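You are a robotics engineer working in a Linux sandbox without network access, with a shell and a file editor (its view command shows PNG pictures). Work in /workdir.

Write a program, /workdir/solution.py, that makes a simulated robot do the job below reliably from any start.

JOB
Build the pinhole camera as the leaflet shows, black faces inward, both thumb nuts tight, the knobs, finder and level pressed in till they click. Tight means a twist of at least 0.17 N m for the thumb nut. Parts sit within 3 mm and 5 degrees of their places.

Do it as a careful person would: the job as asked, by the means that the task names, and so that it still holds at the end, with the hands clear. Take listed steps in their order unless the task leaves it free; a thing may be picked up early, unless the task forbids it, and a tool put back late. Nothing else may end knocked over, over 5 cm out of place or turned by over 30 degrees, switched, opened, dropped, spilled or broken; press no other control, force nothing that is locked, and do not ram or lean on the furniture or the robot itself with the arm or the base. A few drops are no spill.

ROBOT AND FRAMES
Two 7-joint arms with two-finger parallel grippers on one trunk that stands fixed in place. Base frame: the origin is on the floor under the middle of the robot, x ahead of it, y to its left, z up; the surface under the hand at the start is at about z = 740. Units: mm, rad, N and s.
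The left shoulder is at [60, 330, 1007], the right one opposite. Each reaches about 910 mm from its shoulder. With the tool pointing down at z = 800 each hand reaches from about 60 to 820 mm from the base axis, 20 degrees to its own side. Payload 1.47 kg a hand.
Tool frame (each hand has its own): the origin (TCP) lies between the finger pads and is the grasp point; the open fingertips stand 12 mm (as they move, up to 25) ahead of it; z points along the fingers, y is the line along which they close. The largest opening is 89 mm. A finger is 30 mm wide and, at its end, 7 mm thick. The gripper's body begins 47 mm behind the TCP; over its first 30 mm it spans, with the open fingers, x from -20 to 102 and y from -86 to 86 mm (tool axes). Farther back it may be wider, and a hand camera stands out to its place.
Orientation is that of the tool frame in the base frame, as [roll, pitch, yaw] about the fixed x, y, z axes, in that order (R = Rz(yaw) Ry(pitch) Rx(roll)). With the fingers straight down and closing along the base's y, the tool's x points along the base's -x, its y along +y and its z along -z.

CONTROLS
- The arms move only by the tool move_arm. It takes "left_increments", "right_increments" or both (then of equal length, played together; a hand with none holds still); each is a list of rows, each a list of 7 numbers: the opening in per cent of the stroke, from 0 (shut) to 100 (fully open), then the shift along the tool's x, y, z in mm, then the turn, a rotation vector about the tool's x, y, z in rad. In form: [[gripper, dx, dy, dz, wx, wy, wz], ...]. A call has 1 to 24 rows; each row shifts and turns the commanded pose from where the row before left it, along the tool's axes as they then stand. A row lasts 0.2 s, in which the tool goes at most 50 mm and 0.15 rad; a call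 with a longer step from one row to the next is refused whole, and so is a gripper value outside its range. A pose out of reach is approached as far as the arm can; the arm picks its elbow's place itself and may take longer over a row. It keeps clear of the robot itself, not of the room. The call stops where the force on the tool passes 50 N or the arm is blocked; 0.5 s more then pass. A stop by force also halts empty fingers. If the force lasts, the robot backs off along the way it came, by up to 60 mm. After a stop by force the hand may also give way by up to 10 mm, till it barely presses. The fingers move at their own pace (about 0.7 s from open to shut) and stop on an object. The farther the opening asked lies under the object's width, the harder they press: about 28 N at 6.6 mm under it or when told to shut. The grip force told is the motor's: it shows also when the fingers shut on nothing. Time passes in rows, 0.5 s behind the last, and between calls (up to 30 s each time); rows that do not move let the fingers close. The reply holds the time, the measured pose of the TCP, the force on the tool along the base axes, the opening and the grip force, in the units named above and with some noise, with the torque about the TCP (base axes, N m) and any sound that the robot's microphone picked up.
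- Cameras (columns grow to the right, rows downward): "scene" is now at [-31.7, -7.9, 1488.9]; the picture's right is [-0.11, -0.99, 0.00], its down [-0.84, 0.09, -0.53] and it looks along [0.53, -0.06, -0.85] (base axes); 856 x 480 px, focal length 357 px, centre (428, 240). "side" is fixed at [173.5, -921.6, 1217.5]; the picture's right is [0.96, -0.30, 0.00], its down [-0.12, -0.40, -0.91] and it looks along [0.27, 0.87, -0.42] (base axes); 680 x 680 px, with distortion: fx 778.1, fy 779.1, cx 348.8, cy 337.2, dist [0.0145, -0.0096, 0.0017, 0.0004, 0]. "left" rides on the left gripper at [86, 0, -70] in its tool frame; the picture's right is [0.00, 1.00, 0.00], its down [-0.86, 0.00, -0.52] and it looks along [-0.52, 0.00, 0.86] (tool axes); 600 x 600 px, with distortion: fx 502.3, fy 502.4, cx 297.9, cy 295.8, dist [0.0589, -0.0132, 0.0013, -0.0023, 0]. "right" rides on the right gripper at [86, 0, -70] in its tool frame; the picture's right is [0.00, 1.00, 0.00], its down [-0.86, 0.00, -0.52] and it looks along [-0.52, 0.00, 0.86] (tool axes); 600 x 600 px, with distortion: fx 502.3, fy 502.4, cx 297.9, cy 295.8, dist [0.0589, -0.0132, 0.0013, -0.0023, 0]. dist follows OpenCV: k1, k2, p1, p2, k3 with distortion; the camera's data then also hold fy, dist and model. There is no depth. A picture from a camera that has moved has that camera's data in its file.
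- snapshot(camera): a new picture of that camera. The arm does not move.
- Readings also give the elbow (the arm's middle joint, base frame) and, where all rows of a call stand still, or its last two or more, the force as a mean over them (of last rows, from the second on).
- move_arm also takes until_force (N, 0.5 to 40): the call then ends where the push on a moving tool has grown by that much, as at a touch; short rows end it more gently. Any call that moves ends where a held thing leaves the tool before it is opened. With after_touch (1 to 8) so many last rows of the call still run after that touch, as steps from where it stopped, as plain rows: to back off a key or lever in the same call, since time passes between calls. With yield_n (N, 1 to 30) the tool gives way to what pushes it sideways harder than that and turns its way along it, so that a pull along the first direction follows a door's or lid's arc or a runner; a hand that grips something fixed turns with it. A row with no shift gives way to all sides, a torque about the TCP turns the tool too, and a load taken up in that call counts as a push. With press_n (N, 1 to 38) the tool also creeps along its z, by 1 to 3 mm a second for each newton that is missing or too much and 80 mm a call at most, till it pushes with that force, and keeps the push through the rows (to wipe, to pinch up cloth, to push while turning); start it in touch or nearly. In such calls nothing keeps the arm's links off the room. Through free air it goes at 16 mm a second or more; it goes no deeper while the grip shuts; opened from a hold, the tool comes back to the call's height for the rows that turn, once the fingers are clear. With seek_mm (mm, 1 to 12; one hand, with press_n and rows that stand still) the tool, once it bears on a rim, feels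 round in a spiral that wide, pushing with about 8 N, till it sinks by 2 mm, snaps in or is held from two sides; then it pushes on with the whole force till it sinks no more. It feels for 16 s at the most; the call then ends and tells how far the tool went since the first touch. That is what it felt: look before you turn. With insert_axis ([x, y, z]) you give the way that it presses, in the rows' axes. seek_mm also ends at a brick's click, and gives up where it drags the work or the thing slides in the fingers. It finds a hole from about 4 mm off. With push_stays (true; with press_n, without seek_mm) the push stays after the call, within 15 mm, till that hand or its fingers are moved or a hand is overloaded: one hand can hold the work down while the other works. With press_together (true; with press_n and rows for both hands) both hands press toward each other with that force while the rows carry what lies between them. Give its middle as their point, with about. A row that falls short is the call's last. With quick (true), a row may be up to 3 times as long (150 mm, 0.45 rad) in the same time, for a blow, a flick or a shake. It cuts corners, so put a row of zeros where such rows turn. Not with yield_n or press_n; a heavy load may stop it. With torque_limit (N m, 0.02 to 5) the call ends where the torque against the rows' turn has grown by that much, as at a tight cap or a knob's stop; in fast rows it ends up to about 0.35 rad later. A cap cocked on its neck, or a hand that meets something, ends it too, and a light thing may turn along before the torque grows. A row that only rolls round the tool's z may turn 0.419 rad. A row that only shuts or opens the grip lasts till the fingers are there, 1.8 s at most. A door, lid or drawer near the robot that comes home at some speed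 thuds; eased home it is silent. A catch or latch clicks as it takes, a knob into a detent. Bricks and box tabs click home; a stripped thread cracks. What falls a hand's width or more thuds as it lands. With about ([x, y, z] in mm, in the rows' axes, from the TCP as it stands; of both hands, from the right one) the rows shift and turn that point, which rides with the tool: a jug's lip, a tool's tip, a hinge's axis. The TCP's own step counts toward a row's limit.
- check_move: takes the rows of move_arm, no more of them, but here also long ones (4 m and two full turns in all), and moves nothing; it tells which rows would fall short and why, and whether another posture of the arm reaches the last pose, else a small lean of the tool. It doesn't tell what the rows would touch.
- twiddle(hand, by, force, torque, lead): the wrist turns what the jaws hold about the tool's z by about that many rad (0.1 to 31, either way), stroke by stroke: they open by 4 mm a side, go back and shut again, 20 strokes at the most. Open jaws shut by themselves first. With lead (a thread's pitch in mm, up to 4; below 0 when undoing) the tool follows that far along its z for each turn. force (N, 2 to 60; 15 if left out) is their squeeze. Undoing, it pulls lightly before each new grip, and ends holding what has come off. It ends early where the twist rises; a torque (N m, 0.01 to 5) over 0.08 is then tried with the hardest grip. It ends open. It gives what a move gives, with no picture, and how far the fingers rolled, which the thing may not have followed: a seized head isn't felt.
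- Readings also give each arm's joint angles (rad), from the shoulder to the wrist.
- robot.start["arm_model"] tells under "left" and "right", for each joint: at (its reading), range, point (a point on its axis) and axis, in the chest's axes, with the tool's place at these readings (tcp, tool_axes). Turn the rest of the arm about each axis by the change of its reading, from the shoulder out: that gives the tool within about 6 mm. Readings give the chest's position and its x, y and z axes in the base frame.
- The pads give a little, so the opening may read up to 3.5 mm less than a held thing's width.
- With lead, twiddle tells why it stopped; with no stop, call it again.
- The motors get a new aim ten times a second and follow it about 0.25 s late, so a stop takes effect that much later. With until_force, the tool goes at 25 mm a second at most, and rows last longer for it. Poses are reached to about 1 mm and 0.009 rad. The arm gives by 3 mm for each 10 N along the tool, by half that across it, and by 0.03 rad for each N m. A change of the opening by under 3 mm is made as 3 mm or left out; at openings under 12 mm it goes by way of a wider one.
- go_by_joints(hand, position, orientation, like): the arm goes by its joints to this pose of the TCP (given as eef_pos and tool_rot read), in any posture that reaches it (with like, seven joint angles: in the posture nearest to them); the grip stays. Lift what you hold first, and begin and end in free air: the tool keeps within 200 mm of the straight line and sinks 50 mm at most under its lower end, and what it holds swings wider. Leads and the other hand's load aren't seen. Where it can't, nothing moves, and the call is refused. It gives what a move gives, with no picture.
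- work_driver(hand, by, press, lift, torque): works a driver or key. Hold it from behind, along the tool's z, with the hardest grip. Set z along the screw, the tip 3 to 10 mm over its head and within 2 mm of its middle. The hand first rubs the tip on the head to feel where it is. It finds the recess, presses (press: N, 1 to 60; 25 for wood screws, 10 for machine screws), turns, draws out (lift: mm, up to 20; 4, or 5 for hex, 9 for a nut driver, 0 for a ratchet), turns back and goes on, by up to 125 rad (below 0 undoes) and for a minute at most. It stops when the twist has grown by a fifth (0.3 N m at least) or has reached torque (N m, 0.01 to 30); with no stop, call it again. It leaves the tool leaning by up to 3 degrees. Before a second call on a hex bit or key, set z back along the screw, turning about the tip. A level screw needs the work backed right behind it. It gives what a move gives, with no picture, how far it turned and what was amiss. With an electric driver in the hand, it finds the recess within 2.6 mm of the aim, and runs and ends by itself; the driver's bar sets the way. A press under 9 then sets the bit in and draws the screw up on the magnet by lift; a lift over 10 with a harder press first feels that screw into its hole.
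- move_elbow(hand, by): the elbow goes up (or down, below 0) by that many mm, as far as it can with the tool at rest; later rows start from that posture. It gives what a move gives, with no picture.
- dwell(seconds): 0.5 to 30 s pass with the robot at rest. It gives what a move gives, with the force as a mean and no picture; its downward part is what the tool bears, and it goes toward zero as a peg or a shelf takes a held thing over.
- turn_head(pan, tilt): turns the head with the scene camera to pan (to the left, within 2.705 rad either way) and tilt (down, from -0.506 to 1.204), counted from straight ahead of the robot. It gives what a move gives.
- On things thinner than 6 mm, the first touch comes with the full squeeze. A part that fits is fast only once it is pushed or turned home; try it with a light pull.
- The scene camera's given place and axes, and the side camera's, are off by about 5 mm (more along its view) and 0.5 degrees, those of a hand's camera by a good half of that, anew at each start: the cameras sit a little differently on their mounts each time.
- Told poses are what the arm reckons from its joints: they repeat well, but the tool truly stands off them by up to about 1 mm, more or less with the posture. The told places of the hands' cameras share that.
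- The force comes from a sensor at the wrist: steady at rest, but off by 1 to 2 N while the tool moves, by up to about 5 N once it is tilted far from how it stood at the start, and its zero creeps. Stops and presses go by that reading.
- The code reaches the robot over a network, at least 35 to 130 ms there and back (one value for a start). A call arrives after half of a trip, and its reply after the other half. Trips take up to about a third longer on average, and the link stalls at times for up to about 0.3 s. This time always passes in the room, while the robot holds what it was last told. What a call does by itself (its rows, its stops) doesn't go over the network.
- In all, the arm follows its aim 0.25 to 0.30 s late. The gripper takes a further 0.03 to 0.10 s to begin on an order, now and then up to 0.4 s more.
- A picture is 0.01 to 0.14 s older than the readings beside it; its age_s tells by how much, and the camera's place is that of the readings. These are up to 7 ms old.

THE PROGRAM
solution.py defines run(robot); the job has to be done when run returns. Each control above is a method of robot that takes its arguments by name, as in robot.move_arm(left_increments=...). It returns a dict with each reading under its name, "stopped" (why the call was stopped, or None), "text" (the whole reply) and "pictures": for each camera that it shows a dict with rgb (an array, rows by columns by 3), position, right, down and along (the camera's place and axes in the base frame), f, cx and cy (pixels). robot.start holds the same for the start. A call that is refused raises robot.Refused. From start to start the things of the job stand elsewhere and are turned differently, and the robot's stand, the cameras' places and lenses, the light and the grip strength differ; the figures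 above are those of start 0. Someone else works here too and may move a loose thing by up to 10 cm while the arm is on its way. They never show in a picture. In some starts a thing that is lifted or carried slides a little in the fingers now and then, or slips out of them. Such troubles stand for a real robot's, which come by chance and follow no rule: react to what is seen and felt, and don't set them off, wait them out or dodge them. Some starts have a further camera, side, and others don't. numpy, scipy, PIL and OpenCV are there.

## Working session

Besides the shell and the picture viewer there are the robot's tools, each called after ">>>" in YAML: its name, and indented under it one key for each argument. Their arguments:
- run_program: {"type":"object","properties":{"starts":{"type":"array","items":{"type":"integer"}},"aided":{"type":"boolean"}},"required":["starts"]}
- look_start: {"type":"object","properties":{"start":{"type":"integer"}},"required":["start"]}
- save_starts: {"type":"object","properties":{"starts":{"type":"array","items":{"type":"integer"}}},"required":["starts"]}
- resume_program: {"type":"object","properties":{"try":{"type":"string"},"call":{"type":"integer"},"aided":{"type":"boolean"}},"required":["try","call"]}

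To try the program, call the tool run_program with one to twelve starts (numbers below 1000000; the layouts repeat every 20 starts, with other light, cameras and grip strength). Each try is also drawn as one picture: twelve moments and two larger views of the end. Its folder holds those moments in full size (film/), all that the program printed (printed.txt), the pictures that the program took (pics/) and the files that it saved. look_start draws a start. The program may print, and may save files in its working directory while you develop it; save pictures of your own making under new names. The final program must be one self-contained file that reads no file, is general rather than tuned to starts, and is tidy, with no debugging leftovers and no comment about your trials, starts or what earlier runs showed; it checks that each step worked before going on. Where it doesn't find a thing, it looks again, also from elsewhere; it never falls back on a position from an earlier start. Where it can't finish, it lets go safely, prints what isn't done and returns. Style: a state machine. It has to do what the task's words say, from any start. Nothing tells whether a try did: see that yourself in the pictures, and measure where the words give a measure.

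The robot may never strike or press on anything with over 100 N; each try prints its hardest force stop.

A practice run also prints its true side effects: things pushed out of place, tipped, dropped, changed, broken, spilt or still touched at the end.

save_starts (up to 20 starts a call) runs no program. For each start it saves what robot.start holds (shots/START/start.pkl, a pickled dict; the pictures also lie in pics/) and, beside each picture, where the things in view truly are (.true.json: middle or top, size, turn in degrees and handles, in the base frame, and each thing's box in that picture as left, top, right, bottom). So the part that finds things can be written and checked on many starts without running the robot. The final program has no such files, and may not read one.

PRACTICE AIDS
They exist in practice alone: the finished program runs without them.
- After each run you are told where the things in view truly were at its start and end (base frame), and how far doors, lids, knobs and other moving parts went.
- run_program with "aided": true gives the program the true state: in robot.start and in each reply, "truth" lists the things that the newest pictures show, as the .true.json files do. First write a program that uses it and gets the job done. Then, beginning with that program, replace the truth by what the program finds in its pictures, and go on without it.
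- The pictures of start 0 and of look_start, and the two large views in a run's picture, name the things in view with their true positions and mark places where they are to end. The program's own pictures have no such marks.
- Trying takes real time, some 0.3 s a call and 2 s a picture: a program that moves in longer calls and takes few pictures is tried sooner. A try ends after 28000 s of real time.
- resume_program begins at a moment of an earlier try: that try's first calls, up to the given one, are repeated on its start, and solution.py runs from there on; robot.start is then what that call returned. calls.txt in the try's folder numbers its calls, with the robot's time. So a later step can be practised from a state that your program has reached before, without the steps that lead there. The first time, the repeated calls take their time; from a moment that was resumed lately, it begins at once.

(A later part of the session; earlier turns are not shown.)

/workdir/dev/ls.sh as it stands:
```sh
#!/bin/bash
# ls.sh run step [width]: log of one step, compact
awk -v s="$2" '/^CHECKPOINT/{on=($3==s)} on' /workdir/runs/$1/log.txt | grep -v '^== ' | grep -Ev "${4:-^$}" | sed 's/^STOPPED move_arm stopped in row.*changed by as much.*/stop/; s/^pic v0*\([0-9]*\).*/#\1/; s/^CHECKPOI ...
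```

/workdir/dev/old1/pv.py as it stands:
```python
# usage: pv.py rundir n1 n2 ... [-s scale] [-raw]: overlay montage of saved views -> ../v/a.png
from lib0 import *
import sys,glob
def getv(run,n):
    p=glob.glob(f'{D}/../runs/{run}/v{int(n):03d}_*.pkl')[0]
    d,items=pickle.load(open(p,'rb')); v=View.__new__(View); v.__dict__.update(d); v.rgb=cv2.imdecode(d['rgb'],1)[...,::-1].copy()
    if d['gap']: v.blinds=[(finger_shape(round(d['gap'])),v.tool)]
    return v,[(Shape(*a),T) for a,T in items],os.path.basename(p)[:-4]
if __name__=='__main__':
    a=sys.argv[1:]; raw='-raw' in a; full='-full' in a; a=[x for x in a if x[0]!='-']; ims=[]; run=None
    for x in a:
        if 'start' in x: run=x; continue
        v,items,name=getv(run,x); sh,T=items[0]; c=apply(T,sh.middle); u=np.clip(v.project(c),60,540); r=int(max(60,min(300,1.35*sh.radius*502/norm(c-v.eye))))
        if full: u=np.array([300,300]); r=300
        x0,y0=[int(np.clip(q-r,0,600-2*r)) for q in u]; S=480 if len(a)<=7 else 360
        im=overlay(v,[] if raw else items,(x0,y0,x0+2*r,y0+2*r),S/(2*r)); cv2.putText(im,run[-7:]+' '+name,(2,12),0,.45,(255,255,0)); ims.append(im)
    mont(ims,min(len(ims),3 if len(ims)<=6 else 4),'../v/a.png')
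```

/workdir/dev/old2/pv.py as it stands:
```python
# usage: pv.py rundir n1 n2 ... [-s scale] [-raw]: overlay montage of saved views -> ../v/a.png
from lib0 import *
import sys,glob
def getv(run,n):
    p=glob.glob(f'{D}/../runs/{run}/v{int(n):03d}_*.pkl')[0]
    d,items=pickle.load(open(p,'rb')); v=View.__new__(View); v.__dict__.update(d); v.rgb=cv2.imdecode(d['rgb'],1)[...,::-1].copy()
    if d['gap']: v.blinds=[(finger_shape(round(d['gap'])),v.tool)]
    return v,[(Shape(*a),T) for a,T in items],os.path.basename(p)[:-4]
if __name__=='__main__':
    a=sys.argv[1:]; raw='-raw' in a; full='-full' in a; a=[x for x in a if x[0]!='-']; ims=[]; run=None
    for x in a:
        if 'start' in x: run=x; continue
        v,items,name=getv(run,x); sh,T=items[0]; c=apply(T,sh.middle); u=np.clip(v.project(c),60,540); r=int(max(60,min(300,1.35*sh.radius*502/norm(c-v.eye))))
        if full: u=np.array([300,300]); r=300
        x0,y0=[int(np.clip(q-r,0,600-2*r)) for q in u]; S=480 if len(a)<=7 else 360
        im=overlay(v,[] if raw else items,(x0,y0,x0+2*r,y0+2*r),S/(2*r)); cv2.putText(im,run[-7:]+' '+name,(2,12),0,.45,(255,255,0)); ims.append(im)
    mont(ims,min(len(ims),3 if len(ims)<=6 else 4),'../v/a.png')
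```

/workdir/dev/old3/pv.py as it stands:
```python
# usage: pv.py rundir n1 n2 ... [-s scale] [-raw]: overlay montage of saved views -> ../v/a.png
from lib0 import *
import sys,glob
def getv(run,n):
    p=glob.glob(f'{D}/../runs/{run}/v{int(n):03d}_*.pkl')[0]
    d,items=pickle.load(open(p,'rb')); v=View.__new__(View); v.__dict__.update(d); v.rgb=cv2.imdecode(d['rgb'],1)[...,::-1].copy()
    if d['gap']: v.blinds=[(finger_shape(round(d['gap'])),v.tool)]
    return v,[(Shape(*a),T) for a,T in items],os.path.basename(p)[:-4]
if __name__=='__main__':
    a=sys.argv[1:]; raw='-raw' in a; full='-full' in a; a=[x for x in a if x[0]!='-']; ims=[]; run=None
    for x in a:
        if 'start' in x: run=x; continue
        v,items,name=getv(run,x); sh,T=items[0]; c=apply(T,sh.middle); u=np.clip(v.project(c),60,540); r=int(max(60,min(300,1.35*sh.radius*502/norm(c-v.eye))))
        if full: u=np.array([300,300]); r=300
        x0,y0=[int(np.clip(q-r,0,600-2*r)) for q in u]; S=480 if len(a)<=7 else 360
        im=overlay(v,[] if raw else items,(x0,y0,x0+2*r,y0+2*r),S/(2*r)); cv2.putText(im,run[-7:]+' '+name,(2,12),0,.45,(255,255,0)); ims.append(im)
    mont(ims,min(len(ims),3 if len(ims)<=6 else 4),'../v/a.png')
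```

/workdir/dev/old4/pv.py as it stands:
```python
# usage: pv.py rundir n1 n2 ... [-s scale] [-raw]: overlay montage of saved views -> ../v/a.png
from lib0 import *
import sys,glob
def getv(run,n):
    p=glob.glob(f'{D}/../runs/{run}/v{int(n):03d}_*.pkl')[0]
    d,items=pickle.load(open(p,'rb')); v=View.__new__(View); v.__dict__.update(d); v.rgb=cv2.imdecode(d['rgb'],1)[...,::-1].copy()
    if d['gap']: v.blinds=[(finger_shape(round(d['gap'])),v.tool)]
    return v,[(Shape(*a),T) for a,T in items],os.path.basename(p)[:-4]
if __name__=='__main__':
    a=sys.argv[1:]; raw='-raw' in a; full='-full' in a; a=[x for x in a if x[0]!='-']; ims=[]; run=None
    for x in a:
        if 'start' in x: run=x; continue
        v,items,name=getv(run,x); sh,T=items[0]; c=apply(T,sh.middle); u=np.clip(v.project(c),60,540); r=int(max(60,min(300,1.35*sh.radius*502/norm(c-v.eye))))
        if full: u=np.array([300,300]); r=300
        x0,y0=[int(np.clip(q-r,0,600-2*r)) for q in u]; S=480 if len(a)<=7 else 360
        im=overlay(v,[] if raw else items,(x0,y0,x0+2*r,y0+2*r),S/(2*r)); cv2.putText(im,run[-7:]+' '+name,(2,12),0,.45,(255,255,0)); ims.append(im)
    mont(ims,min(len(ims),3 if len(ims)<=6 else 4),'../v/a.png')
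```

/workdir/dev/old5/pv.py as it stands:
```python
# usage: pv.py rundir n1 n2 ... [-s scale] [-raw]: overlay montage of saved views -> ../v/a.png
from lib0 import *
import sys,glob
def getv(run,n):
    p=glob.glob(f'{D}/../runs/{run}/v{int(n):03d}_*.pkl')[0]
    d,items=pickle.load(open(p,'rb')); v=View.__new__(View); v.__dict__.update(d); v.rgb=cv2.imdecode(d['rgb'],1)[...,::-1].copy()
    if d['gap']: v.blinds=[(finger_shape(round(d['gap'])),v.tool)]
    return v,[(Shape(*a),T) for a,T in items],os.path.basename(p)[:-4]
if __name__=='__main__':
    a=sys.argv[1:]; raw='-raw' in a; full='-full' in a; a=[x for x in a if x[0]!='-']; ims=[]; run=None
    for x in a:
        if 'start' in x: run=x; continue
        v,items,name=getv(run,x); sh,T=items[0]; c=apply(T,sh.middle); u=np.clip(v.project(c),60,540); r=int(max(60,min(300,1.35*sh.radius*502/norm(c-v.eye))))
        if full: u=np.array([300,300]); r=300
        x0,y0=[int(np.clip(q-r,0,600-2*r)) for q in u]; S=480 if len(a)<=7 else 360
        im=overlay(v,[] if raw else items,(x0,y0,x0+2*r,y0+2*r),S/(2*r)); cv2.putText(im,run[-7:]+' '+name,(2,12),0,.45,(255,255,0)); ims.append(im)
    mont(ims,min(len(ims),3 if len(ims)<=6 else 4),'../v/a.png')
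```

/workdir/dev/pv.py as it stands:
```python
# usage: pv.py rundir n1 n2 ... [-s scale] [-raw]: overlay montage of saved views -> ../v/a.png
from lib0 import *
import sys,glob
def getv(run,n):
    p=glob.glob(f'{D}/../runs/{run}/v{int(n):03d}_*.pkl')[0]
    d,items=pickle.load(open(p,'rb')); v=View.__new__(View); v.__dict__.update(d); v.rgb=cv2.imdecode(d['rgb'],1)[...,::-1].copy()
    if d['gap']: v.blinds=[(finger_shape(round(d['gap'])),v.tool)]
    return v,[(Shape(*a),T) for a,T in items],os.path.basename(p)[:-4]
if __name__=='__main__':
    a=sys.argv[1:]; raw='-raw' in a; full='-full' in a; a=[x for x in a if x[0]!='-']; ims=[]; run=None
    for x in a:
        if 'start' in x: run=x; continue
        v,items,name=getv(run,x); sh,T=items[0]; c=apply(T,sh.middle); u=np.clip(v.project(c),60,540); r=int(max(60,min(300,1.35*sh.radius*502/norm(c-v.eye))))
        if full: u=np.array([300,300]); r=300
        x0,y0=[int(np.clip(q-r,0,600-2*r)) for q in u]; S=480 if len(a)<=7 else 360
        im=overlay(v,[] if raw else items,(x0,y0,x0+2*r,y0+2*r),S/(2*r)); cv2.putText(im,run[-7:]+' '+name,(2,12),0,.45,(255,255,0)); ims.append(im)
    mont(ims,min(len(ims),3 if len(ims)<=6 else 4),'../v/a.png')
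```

View /workdir/v/a.png

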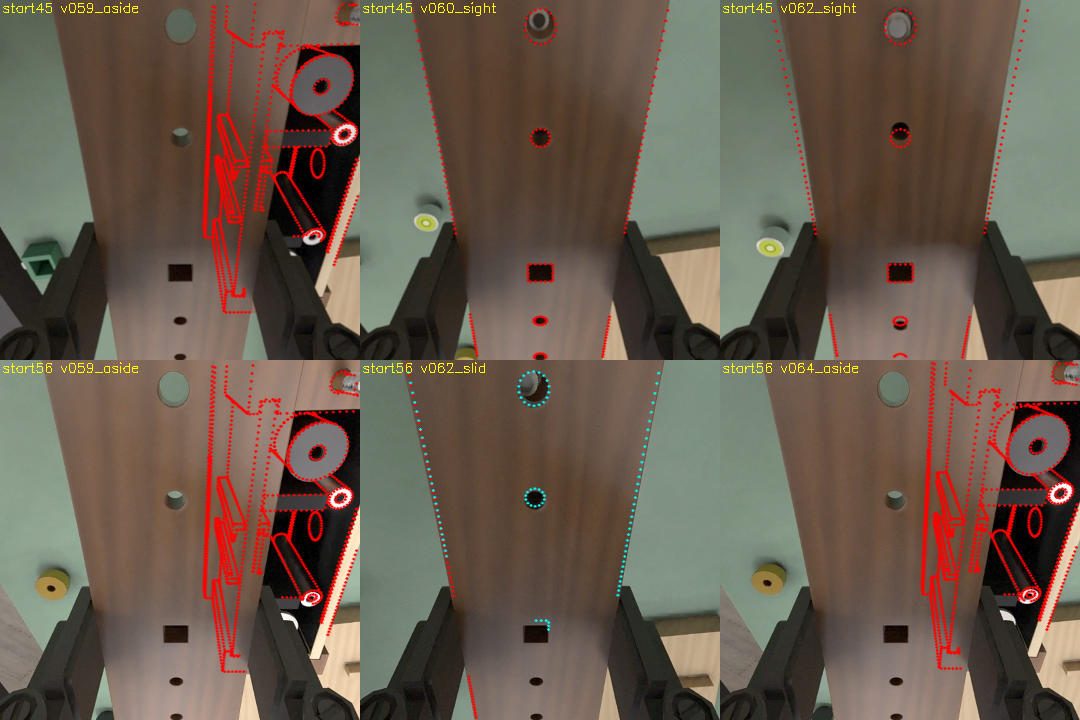

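```bash
cd /workdir/dev; ./ls.sh 026_start61 12 110 '^host|^STOPPED|^base|^lead|^told|^leaning' | cut -c1-2600;  ./ls.sh 026_start61 13 130 '^host|^STOPPED|^lead|^told|^leaning' | cut -c1-2600; ./ls.sh 026_start53 13 130 '^host|^STOPPED|^lead|^told|^leaning|^base' | cut -c1-5000
```

```text
CK step 12 thumb nut call 452|inspect thumb nut moved [-0.5 0.3 0.0] 0.54 zz 1.00 merit 1.57 0.77 0.80 -1.11|#74|plan thumb nut  left 2.93 tip [0.0 0.0 3.0] tilts 0.02 0.00 gap 41 early 0.00|approach thumb nut moved [-0.0 0.9 -0.0] 0.13 zz 1.00 merit 1.58 0.79 0.79 -1.01|#75|gap 24.80 25 [-0.1 0.2 0.2]|load [-0.3 -0.0 -0.0] [0.1 -0.2] 0.68 19.72|loose [-0.3 -0.0 -0.0] [0.3 -0.7] 0.72 21.90|#76|load [0.0 0.0 -0.0] [0.1 -0.2] 0.69 20.24|#77|aligned [-0.0 -0.2] [-0.3 0.1 0.2]|lowered 7.25 [0.3 0.2] [-1.2 0.2 -1.0]|load [1.3 -0.1 0.1] [0.0 -0.1] 0.51 10.40|loose [-0.7 -0.0 2.3] [-0.3 -1.1] 0.72 21.95|#78|load [0.1 -0.1 0.1] [0.0 0.0] 0.55 12.86|load [0.0 -0.0 0.0] [-0.0 0.0] 0.77 24.58|#79|SLID|#80|retry 1 missed [0.9 -0.4] aim [0.0 0.0]|lowered 7.45 [-0.4 0.1] [0.1 0.5 -0.3]|retry 2 missed [-0.4 0.1] aim [0.2 0.2]|lowered 7.10 [-0.1 -0.1] [-0.5 1.0 -2.4]|retry 3 missed [-0.1 -0.1] aim [0.5 0.5]|lowered 8.50 [-0.2 0.9] [0.2 0.3 0.1]|retry 4 missed [-0.2 0.9] aim [0.5 0.2]|lowered 8.50 [-0.6 0.7] [-0.3 0.7 0.4]|load [1.4 0.1 0.1] [-0.0 -0.1] 0.35 3.01|loose [-1.1 0.1 3.2] [0.0 -1.3] 0.70 20.93|#81|load [0.3 -0.1 0.1] [0.0 -0.0] 0.48 9.05|load [0.1 -0.0 -0.0] [0.0 0.1] 0.76 24.23|#82|SLID|#83|retry 5 missed [1.5 -0.5] aim [0.5 0.2]|lowered 6.83 [1.1 -0.0] [-0.8 0.3 -0.8]|retry 6 missed [1.1 -0.0] aim [0.5 0.5]|lowered 6.70 [1.3 0.5] [0.1 -0.4 0.2]|TEXT {'fingers rolled': 18.675, 'strokes': 7}|TEXT {'fingers rolled': 11.135, 'strokes': 6}|TEXT {'fingers rolled': 6.301, 'strokes': 7}|verify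 [0.4 0.0 0.5] [0.2 0.1 -0.0] 0.77 21.77|#84|
CK step 13 thumb nut call 514|inspect thumb nut moved [-1.5 0.3 -0.0] 1.80 zz 1.00 merit 1.54 0.73 0.80 -0.93|#85|plan thumb nut  right 3.24 tip [6.0 0.0 3.0] tilts 0.02 0.00 gap 41 early 0.00|approach thumb nut moved [0.2 0.5 -0.0] 0.22 zz 1.00 merit 1.44 0.73 0.71 -0.87|#86|gap 24.80 25 [-1.2 0.1 0.6]|load [-0.5 0.1 0.0] [0.1 -0.0] 0.73 19.78|loose [-0.7 0.1 0.3] [0.5 -0.6] 0.76 21.39|base [-0.3 -0.0 0.0] 0.80 0.59 54.69|#87|load [-0.0 -0.0 0.0] [0.1 -0.0] 0.70 18.70|base [-0.2 -0.1 0.0] -0.05 0.60 49.12|#88|aligned [0.2 0.1] [0.1 -0.2 -0.2]|lowered 5.96 [-0.0 -0.4] [-1.5 0.7 -2.5]|SOUND heard thud|TEXT {'fingers rolled': 2.967, 'strokes': 2}|base [0.4 1.1 -0.0] -0.19 0.54 45.93|base moved? [0.5 1.1 -0.0] (0.54 44.60)|verify [-0.1 -0.2 -0.1] [-0.0 0.0 0.0] 0.06 -9.37|#89|base [-0.3 -0.2 0.0] 0.05 0.66 93.84|verify [-0.2 -0.3 -0.1] [0.0 0.0 0.0] 0.12 -5.81|#90|TROUBLE verify the thumb nut isn't seen on its seat|base [1.0 -0.1 0.0] -0.42 0.67 64.30|seek thumb nut [500.9 172.9 747.0] 1.00 1.64 0.75 0.89|#91|inspect thumb nut moved [-0.3 0.3 0.0] 180.00 zz -1.00 merit 1.11 0.42 0.70 -0.87|#92|inspect thumb nut moved [-0.4 0.2 -0.0] 180.00 zz -1.00 merit 1.17 0.51 0.66 -0.82|#93|TROUBLE make_plan no way to take the thumb nut|inspect thumb nut moved [0.2 -0.2 0.0] 2.36 zz -1.00 merit 1.09 0.39 0.70 -0.83|#94|inspect thumb nut moved [0.3 -0.2 -0.0] 0.15 zz -1.00 merit 1.15 0.49 0.66 -0.84|#95|TROUBLE make_plan no way to take the thumb nut|inspect thumb nut moved [0.1 0.1 0.0] 2.05 zz -1.00 merit 1.08 0.40 0.68 -0.94|#96|inspect thumb nut moved [0.0 0.1 0.0] 2.08 zz -1.00 merit 1.14 0.48 0.65 -0.84|#97|TROUBLE make_plan no way to take the thumb nut|inspect thumb nut moved [0.0 -0.1 0.0] 0.84 zz -1.00 merit 1.09 0.41 0.68 -0.87|#98|inspect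 thumb nut moved [0.0 0.0 0.1] 2.91 zz -1.00 merit 1.13 0.49 0.64 -0.86|#99|TROUBLE make_plan no way to take the thumb nut|inspect thumb nut moved [-0.0 -0.2 0.0] 0.40 zz -1.00 merit 1.07 0.38 0.69 -0.91|#100|inspect thumb nut moved [-0.0 -0.2 -0.0] 3.32 zz -1.00 merit 1.13 0.47 0.66 -0.80|#101|TROUBLE make_plan no way to take the thumb nut|inspect thumb nut moved [0.0 0.3 0.0] 0.50 zz -1.00 merit 1.07 0.38 0.69 -0.90|#102|inspect thumb nut moved [-0.0 0.3 -0.0] 0.30 zz -1.00 merit 1.13 0.48 0.65 -0.80|#103|TROUBLE make_plan no way to take the thumb nut|inspect thumb nut moved [-0.0 -0.2 0.0] 2.07 zz -1.00 merit 1.07 0.39 0.67 -0.87|#104|inspect thumb nut moved [0.0 -0.1 0.0] 4.22 zz -1.00 merit 1.12 0.47 0.65 -0.87|#105|TROUBLE make_plan no way to take the thumb nut|inspect thumb nut moved [-0.3 0.0 0.0] 1.30 zz -1.00 merit 1
CK step 13 thumb nut call 664|inspect thumb nut moved [-0.6 -0.7 0.0] 1.74 zz 1.00 merit 1.48 0.76 0.72 -1.04|#104|plan thumb nut  right 2.54 tip [0.0 0.0 3.0] tilts 0.02 0.00 gap 41 early 0.00|approach thumb nut moved [0.2 0.6 -0.0] 0.94 zz 1.00 merit 1.46 0.80 0.66 -1.02|#105|gap 24.80 25 [0.8 -0.2 0.3]|load [-0.6 -0.1 -0.0] [0.1 -0.1] 0.60 15.11|loose [-0.6 -0.1 0.1] [1.8 -0.8] 0.66 18.40|#106|load [0.0 0.0 0.0] [0.1 -0.1] 0.61 15.76|#107|aligned [-0.7 -0.2] [0.1 0.0 -0.1]|lowered 8.38 [-0.3 -0.1] [0.8 -0.1 0.2]|load [-0.0 -0.2 -0.1] [-0.0 -0.2] 0.55 12.22|loose [-0.2 0.0 0.3] [0.5 -2.2] 0.68 19.52|#108|retry 1 missed [0.6 -0.1] aim [-0.2 0.0]|lowered 8.11 [0.7 -0.8] [0.6 -0.3 0.4]|retry 2 missed [0.7 -0.8] aim [-0.2 0.0]|lowered 7.61 [-0.2 -0.0] [0.7 -0.1 0.0]|retry 3 missed [-0.2 -0.0] aim [-1.0 0.0]|lowered 6.71 [-0.5 -0.1] [0.4 -0.5 0.9]|SOUND heard thud|TEXT {'fingers rolled': 0.873, 'strokes': 1}|verify [0.2 -0.0 0.3] [0.0 0.0 0.0] 0.16 -6.47|#109|verify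 [-0.2 0.3 -0.4] [-0.0 0.0 0.0] 0.16 -4.48|#110|TROUBLE verify the thumb nut isn't seen on its seat|seek thumb nut [486.3 35.8 843.8] 0.66 1.61 0.88 0.73|#111|inspect thumb nut moved [8.2 -8.5 -4.8] 57.67 zz 1.00 merit 0.35 -0.54 0.89 -0.81|#112|inspect thumb nut NOT FOUND [8.3 -8.7 -4.8] 57.42 zz 1.00 merit 0.04 -0.62 0.66 -0.83|#113|TROUBLE inspect the thumb nut isn't where it was seen|#114|#115|#116|#117|#118|seek thumb nut [382.1 -182.8 747.0] 1.00 1.52 0.70 0.82|#119|inspect thumb nut moved [0.3 2.1 -0.0] 12.56 zz 1.00 merit 1.49 0.72 0.77 -1.12|#120|plan thumb nut  right 2.70 tip [-2.0 0.0 3.0] tilts 0.02 0.00 gap 41 early 0.00|approach thumb nut moved [-1.6 1.6 -0.0] 5.67 zz 1.00 merit 1.35 0.67 0.69 -1.05|#121|gap 24.80 25 [0.7 -0.5 9.9]|TROUBLE grip the thumb nut can't be lifted|lowered 0.20 [0.6 0.7] [0.7 0.2 0.6]|seek thumb nut [402.9 76.8 747.0] 1.00 1.73 0.83 0.90|#122|inspect thumb nut moved [1.5 0.0 -0.0] 49.94 zz 1.00 merit 1.51 0.74 0.78 -1.23|#123|plan thumb nut  left 2.53 tip [0.0 0.0 3.0] tilts 0.02 0.00 gap 41 early 0.00|approach thumb nut moved [0.4 1.0 -0.0] 10.47 zz 1.00 merit 1.40 0.66 0.74 -1.15|#124|gap 24.50 25 [-0.6 -0.4 -0.4]|load [0.3 0.1 0.0] [-0.0 0.0] 0.27 -0.69|loose [-3.7 -0.0 4.7] [-0.1 -0.9] 0.74 19.11|#125|load [0.1 0.2 0.0] [-0.0 0.1] 0.31 0.69|load [-0.0 0.0 0.0] [-0.0 -0.0] 0.76 20.42|#126|SLID|#127|load [0.0 -0.0 0.0] [-0.0 0.0] 0.74 19.32|#128|aligned [-0.6 -0.4] [-0.0 -0.2 -0.0]|lowered -2.06 [0.1 0.3] [-2.4 -1.0 -0.7]|TEXT {'fingers rolled': 19.373, 'strokes': 7}|TEXT {'fingers rolled': 9.25, 'strokes': 4}|verify [-0.2 0.2 -3.5] [-0.1 0.0 0.0] 0.72 18.09|#129|verify [-0.1 0.5 -3.9] [0.0 -0.1 0.0] 0.74 14.66|#130|TROUBLE verify the thumb nut isn't seen on its seat|seek thumb nut [488.7 -132.3 839.0] -1.00 1.47 0.83 0.64|#131|inspect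 thumb nut moved [1.3 1.1 0.0] 180.01 zz 1.00 merit 1.35 0.59 0.76 -1.12|#132|inspect thumb nut moved [0.2 0.1 0.0] 3.96 zz -1.00 merit 1.23 0.63 0.60 -0.82|#133|plan thumb nut STAGE left 22.37 tip [7.4 0.0 3.4] tilts 44.98 45.00 gap 41 early 5.00|approach thumb nut moved [-0.5 -1.2 -0.0] 1.14 zz -1.00 merit 1.38 0.78 0.59 -0.91|#134|gap 24.80 25 [-1.4 -3.0 2.1]|load [-0.6 0.1 0.0] [0.0 0.1] 0.50 8.12|loose [-0.5 0.1 -0.2] [0.3 0.6] 0.54 9.86|#135|lowered 5.33 [-0.7 0.0] [-0.6 -3.2 0.9]|inspect thumb nut moved [-14.7 -9.4 -5.5] 94.15 zz 1.00 merit 1.58 0.77 0.81 -1.03|#136|plan thumb nut  left 2.53 tip [0.0 0.0 3.0] tilts 0.03 0.00 gap 41 early 0.00|approach thumb nut moved [0.3 -0.5 -0.0] 0.69 zz 1.00 merit 1.52 0.73 0.79 -0.98|#137|gap 24.80 25 [-0.6 -0.1 -0.5]|load [-0.6 0.0 0.0] [0.1 -0.1] 0.68 18.17|loose [-1.2 0.1 0.6] [0.6 -1.0] 0.75 21.77|#138|load [-0.0 0.1 0.0] [0.1 -0.1] 0.71 19.73|#139|aligned [0.1 -0.4] [-0.1 -0.1 -0.2]|lowered 5.97 [1.1 -0.7] [-1.5 -0.3 0.2]|TEXT {'fingers rolled': 20.001, 'strokes': 7}|TEXT {'fingers rolled': 15.708, 'strokes': 6}|TEXT {'fingers rolled': 1.902, 'strokes': 3}|verify [-0.1 -0.1 -0.3] [-0.1 0.0 0.0] 0.59 12.24|#140|
```

```bash
cd /workdir/dev; python pv.py 026_start61 85 92 93 026_start53 111 120 123 125 129 132 133 136 140 -raw
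```

```text
(no output)
```

View /workdir/v/a.png

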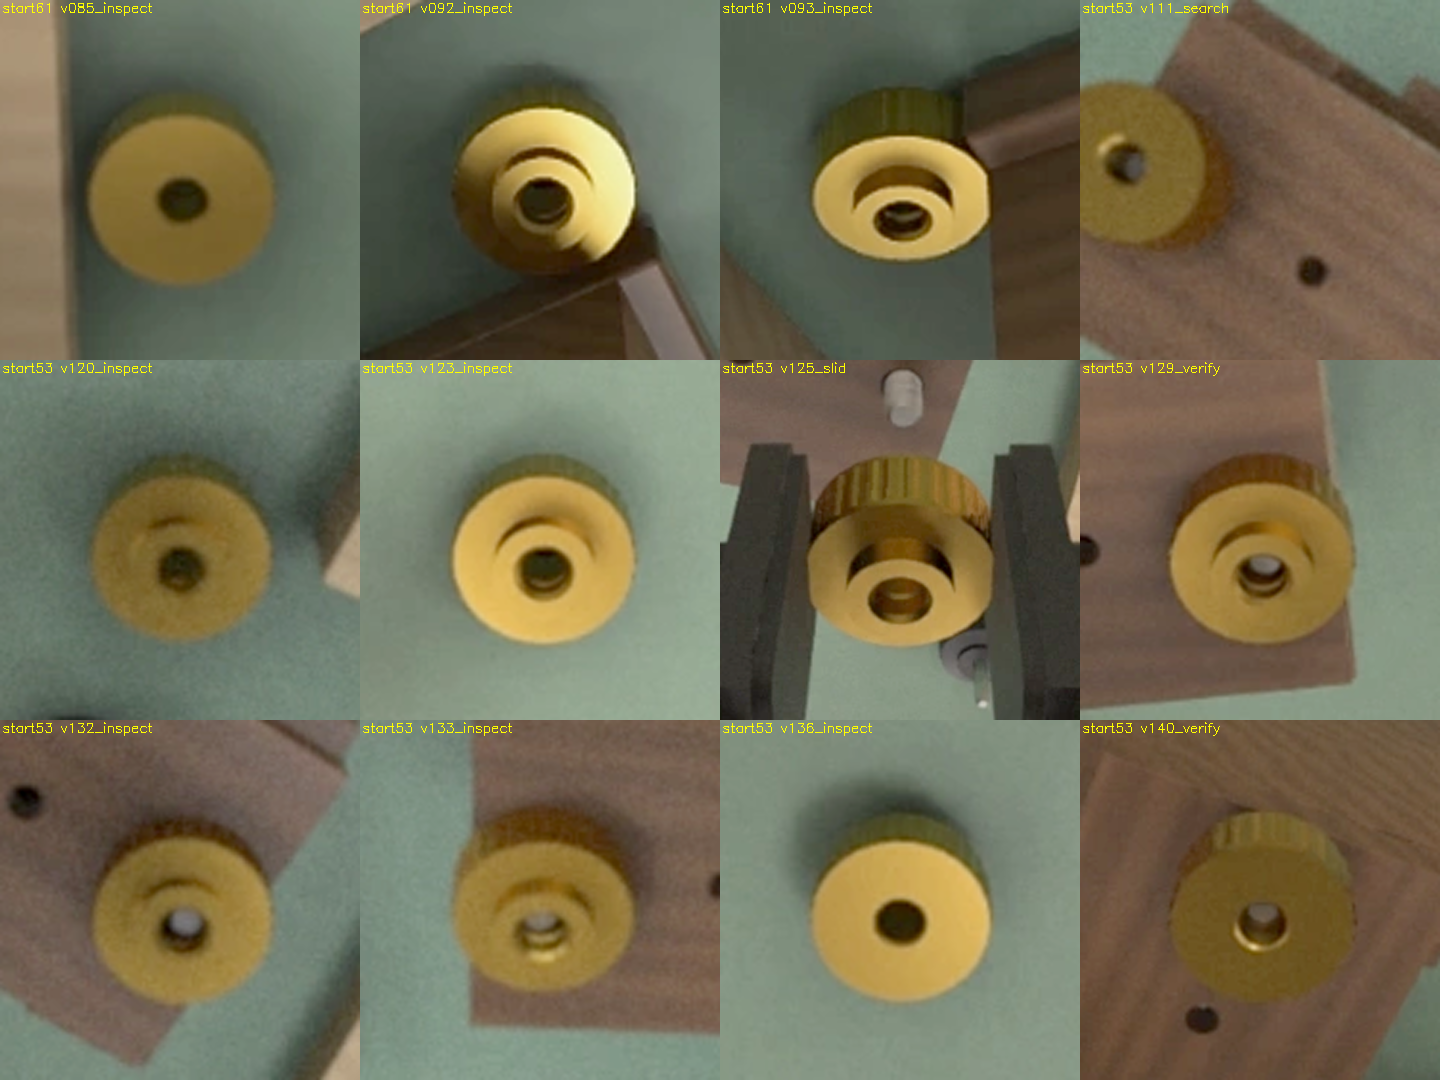

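```bash
cd /workdir/dev; F='^host|^STOPPED|^lead|^told|^leaning|^base'; for a in "58 17" "59 17"; do set -- $a; ./ls.sh 026_start$1 $2 130 "$F" | cut -c1-330; done; ./ls.sh 026_start57 5 130 "$F" | cut -c1-900; ./ls.sh 026_start45 5 130 "$F" | cut -c1-900;  ./ls.sh 026_start62 18 130 "$F" | cut -c1-1500; ./ls.sh 026_start53 18 130 "$F" | cut -c1-700
```

```text
CK step 17 finder call 751|inspect finder moved [0.7 2.5 -6.4] 179.78 zz -0.00 merit 1.66 0.96 0.71 -0.92|#115|TROUBLE make_plan no way to take the finder|inspect finder moved [-0.1 -0.4 -0.0] 0.07 zz -0.00 merit 1.68 0.95 0.73 -0.93|#116|TROUBLE make_plan no way to take the finder|inspect finder moved [0.0 0.1 -0.0] 0.10 zz -0.
CK step 17 finder call 760|inspect finder moved [3.2 -3.0 -4.8] 118.12 zz 0.00 merit 1.68 0.96 0.73 -0.56|#118|TROUBLE make_plan no way to take the finder|inspect finder moved [0.3 0.3 -0.0] 0.42 zz 0.00 merit 1.70 0.97 0.74 -0.52|#119|TROUBLE make_plan no way to take the finder|inspect finder moved [-0.1 -0.3 -0.0] 0.08 zz 0.00
CK step 5 spool call 160|plan spool  right 4.10 tip [1.0 0.0 39.9] tilts 15.00 15.00 gap 28 early 0.00|approach spool moved [-2.2 0.1 0.0] 2.19 zz 1.00 merit 1.51 0.79 0.72 -1.24|#22|gap 25.30 12 [-0.7 0.0 -0.2]|TROUBLE grip the grip missed|inspect spool moved [1.6 0.5 0.0] 1.03 zz 1.00 merit 1.81 0.93 0.87 -1.39|#23|plan spool  left 4.11 tip [1.0 0.0 39.9] tilts 14.93 15.00 gap 28 early 0.00|approach spool moved [-0.3 -0.6 0.0] 10.02 zz 1.00 merit 1.53 0.82 0.70 -1.56|#24|gap 25.60 12 [-0.6 0.2 -0.1]|TROUBLE grip the grip missed|inspect spool moved [0.4 1.1 -0.0] 0.39 zz 1.00 merit 1.79 0.90 0.89 -1.31|#25|plan spool  left 4.10 tip [1.0 0.0 39.9] tilts 14.94 15.00 gap 28 early 0.00|approach spool moved [-0.0 -0.6 0.0] 7.38 zz 1.00 merit 1.54 0.82 0.71 -1.30|#26|gap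 24.90 12 [-0.8 0.2 -0.1]|TROUBLE grip the grip missed|inspect spool moved [6.4 -2.9 -0.0] 0.90 zz 1.00 merit 1.80 0.92 0.87
CK step 5 spool call 171|plan spool  left 4.13 tip [1.0 0.0 39.9] tilts 15.00 15.00 gap 28 early 0.00|approach spool moved [-1.6 -1.2 0.0] 10.83 zz 1.00 merit 1.69 0.94 0.76 -1.57|#23|gap 25.60 12 [-0.1 -0.1 0.1]|TROUBLE grip the grip missed|inspect spool moved [0.2 -0.1 0.0] 0.53 zz 1.00 merit 1.71 0.84 0.88 -1.28|#24|plan spool  left 4.06 tip [3.1 0.0 53.4] tilts 15.02 15.00 gap 41 early 1.50|approach spool moved [0.4 0.1 0.0] 2.01 zz 1.00 merit 1.61 0.85 0.77 -1.29|#25|gap 23.90 25 [0.1 0.4 0.1]|load [-0.5 -0.2 -0.1] [0.2 -0.1] 0.59 25.14|loose [-1.4 -0.2 0.4] [0.2 0.0] 0.68 36.80|#26|load [0.1 0.1 -0.1] [0.1 -0.1] 0.62 18.17|#27|aligned [-0.2 -0.5] [-0.2 0.1 -0.0]|lowered 0.58 [-0.1 -0.3] [0.3 0.0 0.1]|verify [-0.2 -0.2 0.3] [0.2 0.0 0.0] 0.74 16.82|#28|
CK step 18 shutter call 825|plan shutter  left 2.95 tip [0.0 0.0 84.0] tilts 0.00 0.00 gap 24 early 2.00|approach shutter NOT FOUND [-7.6 -8.1 0.0] 2.37 zz 1.00 merit 0.48 0.18 0.31 -0.38|#125|TROUBLE approach the shutter isn't seen before the fingers|inspect shutter moved [-9.7 -6.4 -0.0] 5.86 zz 1.00 merit 0.95 0.86 0.44 0.18|#126|inspect shutter NOT FOUND [-8.0 -6.4 0.0] 0.99 zz 1.00 merit 0.57 0.27 0.30 -0.53|#127|TROUBLE inspect the shutter isn't where it was seen|#128|#129|#130|#131|#132|#133|#134|TROUBLE search no shutter is found|#135|#136|#137|#138|#139|#140|#141|TROUBLE search no shutter is found|#142|#143|#144|#145|#146|#147|#148|seek shutter [690.0 320.0 810.0] 1.00 0.66 0.38 0.63|inspect shutter moved [5.5 1.1 -19.5] 4.02 zz 1.00 merit 1.40 0.79 0.61 -0.97|#149|inspect shutter NOT FOUND [5.0 0.8 0.0] 0.42 zz 1.00 merit 0.72 0.33 0.39 -0.85|#150|TROUBLE inspect the shutter isn't where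 it was seen|#151|#152|#153|#154|#155|#156|#157|TROUBLE search no shutter is found|#158|#159|#160|#161|#162|#163|#164|TROUBLE search no shutter is found|#165|#166|#167|#168|#169|#170|#171|TROUBLE search no shutter is found|#172|#173|#174|#175|#176|#177|#178|TROUBLE search no shutter is found|
CK step 18 shutter call 1127|plan shutter  left 2.49 tip [0.0 0.0 84.0] tilts 0.00 0.00 gap 24 early 2.00|approach shutter moved [-9.0 -6.7 -0.0] 2.34 zz 1.00 merit 1.07 0.76 0.47 -0.13|#175|TROUBLE approach the shutter doesn't lie as it did|inspect shutter moved [-0.6 -0.0 0.0] 0.48 zz 1.00 merit 1.20 0.68 0.53 -0.93|#176|inspect shutter moved [-0.4 0.9 -0.0] 0.44 zz 1.00 merit 1.25 0.78 0.47 -0.82|#177|plan shutter  left 2.52 tip [0.0 0.0 84.0] tilts 0.53 0.00 gap 24 early 2.00|approach shutter moved [0.2 -1.7 -0.0] 2.92 zz 1.00 merit 1.27 0.80 0.53 -0.29|#178|gap 8.40 8 [0.3 -0.1 -0.3]|load [-0.0 -0.1 0.0] [0.7 -0.0] 0.72 14.95|loose [-0.5 0.1 0.7] [1.1 -0.0] 0.83 18.70|#179|load [-0.1 0.
```

```bash
cd /workdir/dev; F='^host|^STOPPED|^lead|^told|^leaning|^base|^load|^loose|^lowered|^aligned'; ./ls.sh 026_start58 14 105 "$F" | cut -c1-3300;  ./ls.sh 026_start63 14 105 "$F" | cut -c1-3800; for s in 53 62; do grep -E '^approach (window|pinhole|shutter|spool|baffle)' ../runs/026_start$s/log.txt | cut -c1-50 | tr '\n' '|'; echo; done
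```

```text
CK step 14 knob call 478|held down left 17.19 [-0.6 0.2 0.2] [-2.8 2.9 11.7]|TEXT {'left_still pressing with': 10, 'fingers rolled': 0.192, 'strokes': 2}|CK step 14 knob call 493|held down right 34.38 [1.6 1.3 -1.7] [-4.5 1.1 7.9]|TEXT {'right_still pressing with': 10, 'fingers rolled': 0.471, 'strokes': 2}|CK step 14 knob call 510|inspect knob moved [0.6 -0.1 -0.0] 23.77 zz -1.00 merit 1.36 0.84 0.60 -0.27|#81|inspect knob moved [1.3 0.0 1.3] 10.16 zz -1.00 merit 1.37 0.79 0.58 -0.50|#82|plan knob STAGE right 19.01 tip [-1.0 0.0 -5.3] tilts 31.01 60.00 gap 20 early 0.00|no route right [620.7 -87.4 822.0]|plan knob STAGE right 22.45 tip [-5.2 0.0 11.5] tilts 15.76 15.00 gap 40.40 early 1.00|approach knob moved [0.5 -0.1 -0.0] 5.28 zz -1.00 merit 1.34 0.89 0.44 -0.56|#83|gap 24.00 24.40 [-0.1 0.5 -0.6]|#84|#85|SLID|#86|inspect knob moved [2.7 -1.5 -0.0] 1.61 zz -1.00 merit 1.54 0.85 0.69 -0.80|#87|plan knob STAGE right 17.88 tip [-1.0 0.0 -5.3] tilts 30.01 60.00 gap 20 early 0.00|approach knob moved [0.4 -1.9 -0.0] 2.40 zz -1.00 merit 1.54 0.87 0.67 -0.90|#88|gap 4.30 4 [-0.2 0.7 -0.5]|no route right [353.8 240.0 855.2]|TROUBLE carry no way to carry the knob|seek knob [401.7 34.7 749.3] 0.50 1.23 0.72 0.51|#89|inspect knob moved [-2.9 5.7 6.1] 132.18 zz -1.00 merit 1.44 0.76 0.67 -0.81|#90|inspect knob moved [-2.4 6.3 8.2] 130.39 zz -1.00 merit 1.44 0.77 0.67 -0.85|#91|plan knob STAGE right 16.95 tip [0.8 0.0 -8.2] tilts 44.48 45.00 gap 20 early 0.00|approach knob moved [-2.5 3.8 -0.0] 3.37 zz -1.00 merit 1.41 0.86 0.56 -0.99|#92|gap 0.00 4 [-0.1 0.7 -0.4]|TROUBLE grip the grip missed|inspect knob moved [3.8 -7.0 -0.0] 8.24 zz -1.00 merit 1.47 0.78 0.69 -0.86|#93|plan knob STAGE right 16.63 tip [-1.0 0.0 -5.3] tilts 29.48 60.00 gap 20 early 0.00|approach knob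 moved [-1.1 1.2 -0.0] 12.60 zz -1.00 merit 1.49 0.86 0.62 -0.93|#94|gap 4.30 4 [0.2 0.2 0.0]|#95|inspect knob moved [1.8 2.7 -0.0] 1.41 zz -0.00 merit 1.57 0.95 0.62 -0.76|#96|inspect knob moved [1.6 2.7 -0.0] 0.52 zz -0.00 merit 1.61 0.96 0.66 -0.75|#97|plan knob  right 10.19 tip [2.5 0.0 6.5] tilts 45.09 45.00 gap 40.40 early 4.00|approach knob moved [-0.8 0.5 0.0] 1.05 zz -0.00 merit 1.45 0.86 0.60 -0.56|#98|gap 23.50 24.40 [-1.3 0.3 3.1]|#99|#100|touch 1.27|SOUND heard snap|pressed -0.13 [-10.8 -8.1 28.3]|verify [0.6 -0.2 -0.5] [-0.1 0.3 0.0] 0.75 15.64|#101|
CK step 14 knob call 463|held down right 34.38 [2.1 3.4 -0.1] [-2.4 -3.5 10.2]|TEXT {'right_still pressing with': 10, 'fingers rolled': 0.175, 'strokes': 2}|CK step 14 knob call 479|held down left 34.38 [0.3 -0.9 1.9] [-1.5 6.5 9.8]|TEXT {'left_still pressing with': 10, 'fingers rolled': 7.994, 'strokes': 4}|TROUBLE tighten the thumb nut isn't tight yet|CK step 14 knob call 499|held down left 34.38 [0.6 -0.6 2.1] [0.7 5.8 8.7]|TEXT {'left_still pressing with': 10, 'fingers rolled': 1.484, 'strokes': 3}|CK step 14 knob call 513|inspect knob moved [-1.4 -0.1 0.0] 0.88 zz -1.00 merit 1.45 0.85 0.60 -0.76|#69|inspect knob moved [-1.4 0.1 0.1] 2.74 zz -1.00 merit 1.43 0.85 0.58 -0.85|#70|plan knob STAGE right 16.68 tip [-1.0 0.0 -5.3] tilts 29.99 60.00 gap 20 early 0.00|approach knob moved [0.3 0.2 -0.0] 5.74 zz -1.00 merit 1.55 0.93 0.62 -0.93|#71|gap 4.30 4 [0.7 -0.7 0.2]|#72|no route right [442.2 -390.6 1173.5]|no route right [454.1 -417.5 1173.5]|no route right [453.3 -363.3 1173.5]|inspect knob moved [0.1 0.8 -0.0] 1.34 zz -0.00 merit 1.66 0.88 0.78 -0.68|#73|plan knob STAGE left 10.71 tip [10.0 0.0 4.0] tilts 0.01 0.00 gap 40.40 early 0.00|approach knob moved [-0.2 0.1 -0.0] 0.69 zz -0.00 merit 1.56 0.89 0.67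 -0.75|#74|gap 23.80 24.40 [-0.3 0.7 -0.1]|#75|inspect knob moved [0.7 -0.5 -0.0] 0.69 zz -0.00 merit 1.53 0.81 0.72 -0.64|#76|plan knob STAGE left 10.71 tip [10.0 0.0 4.0] tilts 0.00 0.00 gap 40.40 early 0.00|approach knob moved [-0.2 -0.0 -0.0] 0.35 zz -0.00 merit 1.32 0.87 0.45 -0.79|#77|gap 23.80 24.40 [-0.5 1.0 -0.3]|#78|#79|SLID|#80|inspect knob moved [2.2 0.1 -0.0] 1.02 zz -0.00 merit 1.40 0.86 0.53 -0.77|#81|inspect knob moved [2.3 -0.7 -0.1] 2.11 zz -0.00 merit 1.46 0.88 0.58 -0.83|#82|plan knob STAGE left 10.64 tip [10.0 0.0 4.0] tilts 0.07 0.00 gap 40.40 early 0.00|approach knob moved [-0.5 -0.1 -0.0] 1.49 zz -0.00 merit 1.32 0.88 0.45 -0.84|#83|gap 23.80 24.40 [-0.6 1.1 -0.3]|#84|#85|SLID|#86|inspect knob moved [0.9 1.9 -0.0] 0.89 zz -0.00 merit 1.44 0.88 0.56 -0.78|#87|inspect knob moved [0.8 1.7 -0.1] 0.69 zz -0.00 merit 1.47 0.89 0.58 -0.85|#88|SHORT left (439.57 2.05) stopped in row 3 (left hand): the arm was blocked (arm near the other arm); the |SHORT left (436.66 2.03) stopped in row 2 (left hand): the arm was blocked (arm near the other arm); the |no route left [444.9 388.6 1177.1]|SHORT left (404.58 2.69) stopped in row 3 (left hand): the arm was blocked (arm near the other arm); the |SHORT left (403.26 2.67) stopped in row 2 (left hand): the arm was blocked (arm near the other arm); the |no route left [456.6 363.9 1177.1]|SHORT left (439.19 1.20) stopped in row 2 (left hand): the arm was blocked (arm near the other arm); the |SHORT left (439.02 1.20) stopped in row 2 (left hand): the arm was blocked (arm near the other arm); the |no route left [454.6 414.2 1177.1]|plan knob STAGE left 10.99 tip [10.0 0.0 4.0] tilts 0.15 0.00 gap 40.40 early 0.00|approach knob moved [-0.0 -0.5 -0.0] 0.42 zz -0.00 merit 1.56 0.88 0.68 -0.88|#89|gap 23.80 24.40 [-0.3 0.7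 0.0]|no route left [376.8 -161.8 857.5]|TROUBLE carry no way to carry the knob|seek knob [439.9 80.1 752.2] -0.00 1.67 0.95 0.72|#90|inspect knob moved [-0.4 0.1 0.0] 0.90 zz -0.00 merit 1.63 0.89 0.74 -1.00|#91|plan knob STAGE left 10.63 tip [10.0 0.0 4.0] tilts 0.03 0.00 gap 40.40 early 0.00|approach knob moved [-0.4 0.3 -0.0] 0.62 zz -0.00 merit 1.29 0.86 0.42 -0.85|#92|gap 23.80 24.40 [-0.6 0.9 -0.2]|#93|#94|SLID|#95|inspect knob moved [0.7 1.1 -0.0] 0.85 zz -0.00 merit 1.41 0.89 0.53 -0.80|#96|inspect knob moved [0.7 0.6 -0.1] 0.30 zz -0.00 merit 1.45 0.88 0.57 -0.89|#97|SHORT left (448.03 2.09) stopped in row 3 (left hand): the arm was blocked (arm near the other arm); the |SHORT left (439.83 2.04) stopped in row 2 (left hand): the arm was blocked (ar
approach baffle moved [-0.7 -1.2 0.0] 0.17 zz 1.00|approach baffle moved [-0.4 0.5 0.0] 0.10 zz 1.00 |approach spool moved [-0.2 -0.4 -0.0] 0.49 zz 1.00|approach window panel moved [-0.0 0.0 0.0] 0.08 zz|approach pinhole plate moved [-0.4 0.3 0.0] 0.67 z|approach shutter moved [-9.0 -6.7 -0.0] 2.34 zz 1.|approach shutter moved [0.2 -1.7 -0.0] 2.92 zz 1.0|
approach baffle moved [-1.1 0.3 0.0] 0.34 zz 1.00 |approach baffle moved [-1.2 -0.7 0.0] 0.21 zz 1.00|approach spool moved [-1.3 -0.8 -0.0] 1.57 zz 1.00|approach window panel moved [0.2 0.0 0.0] 0.13 zz |approach pinhole plate moved [-2.4 -1.7 -0.0] 1.16|approach shutter NOT FOUND [-7.6 -8.1 0.0] 2.37 zz|
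```

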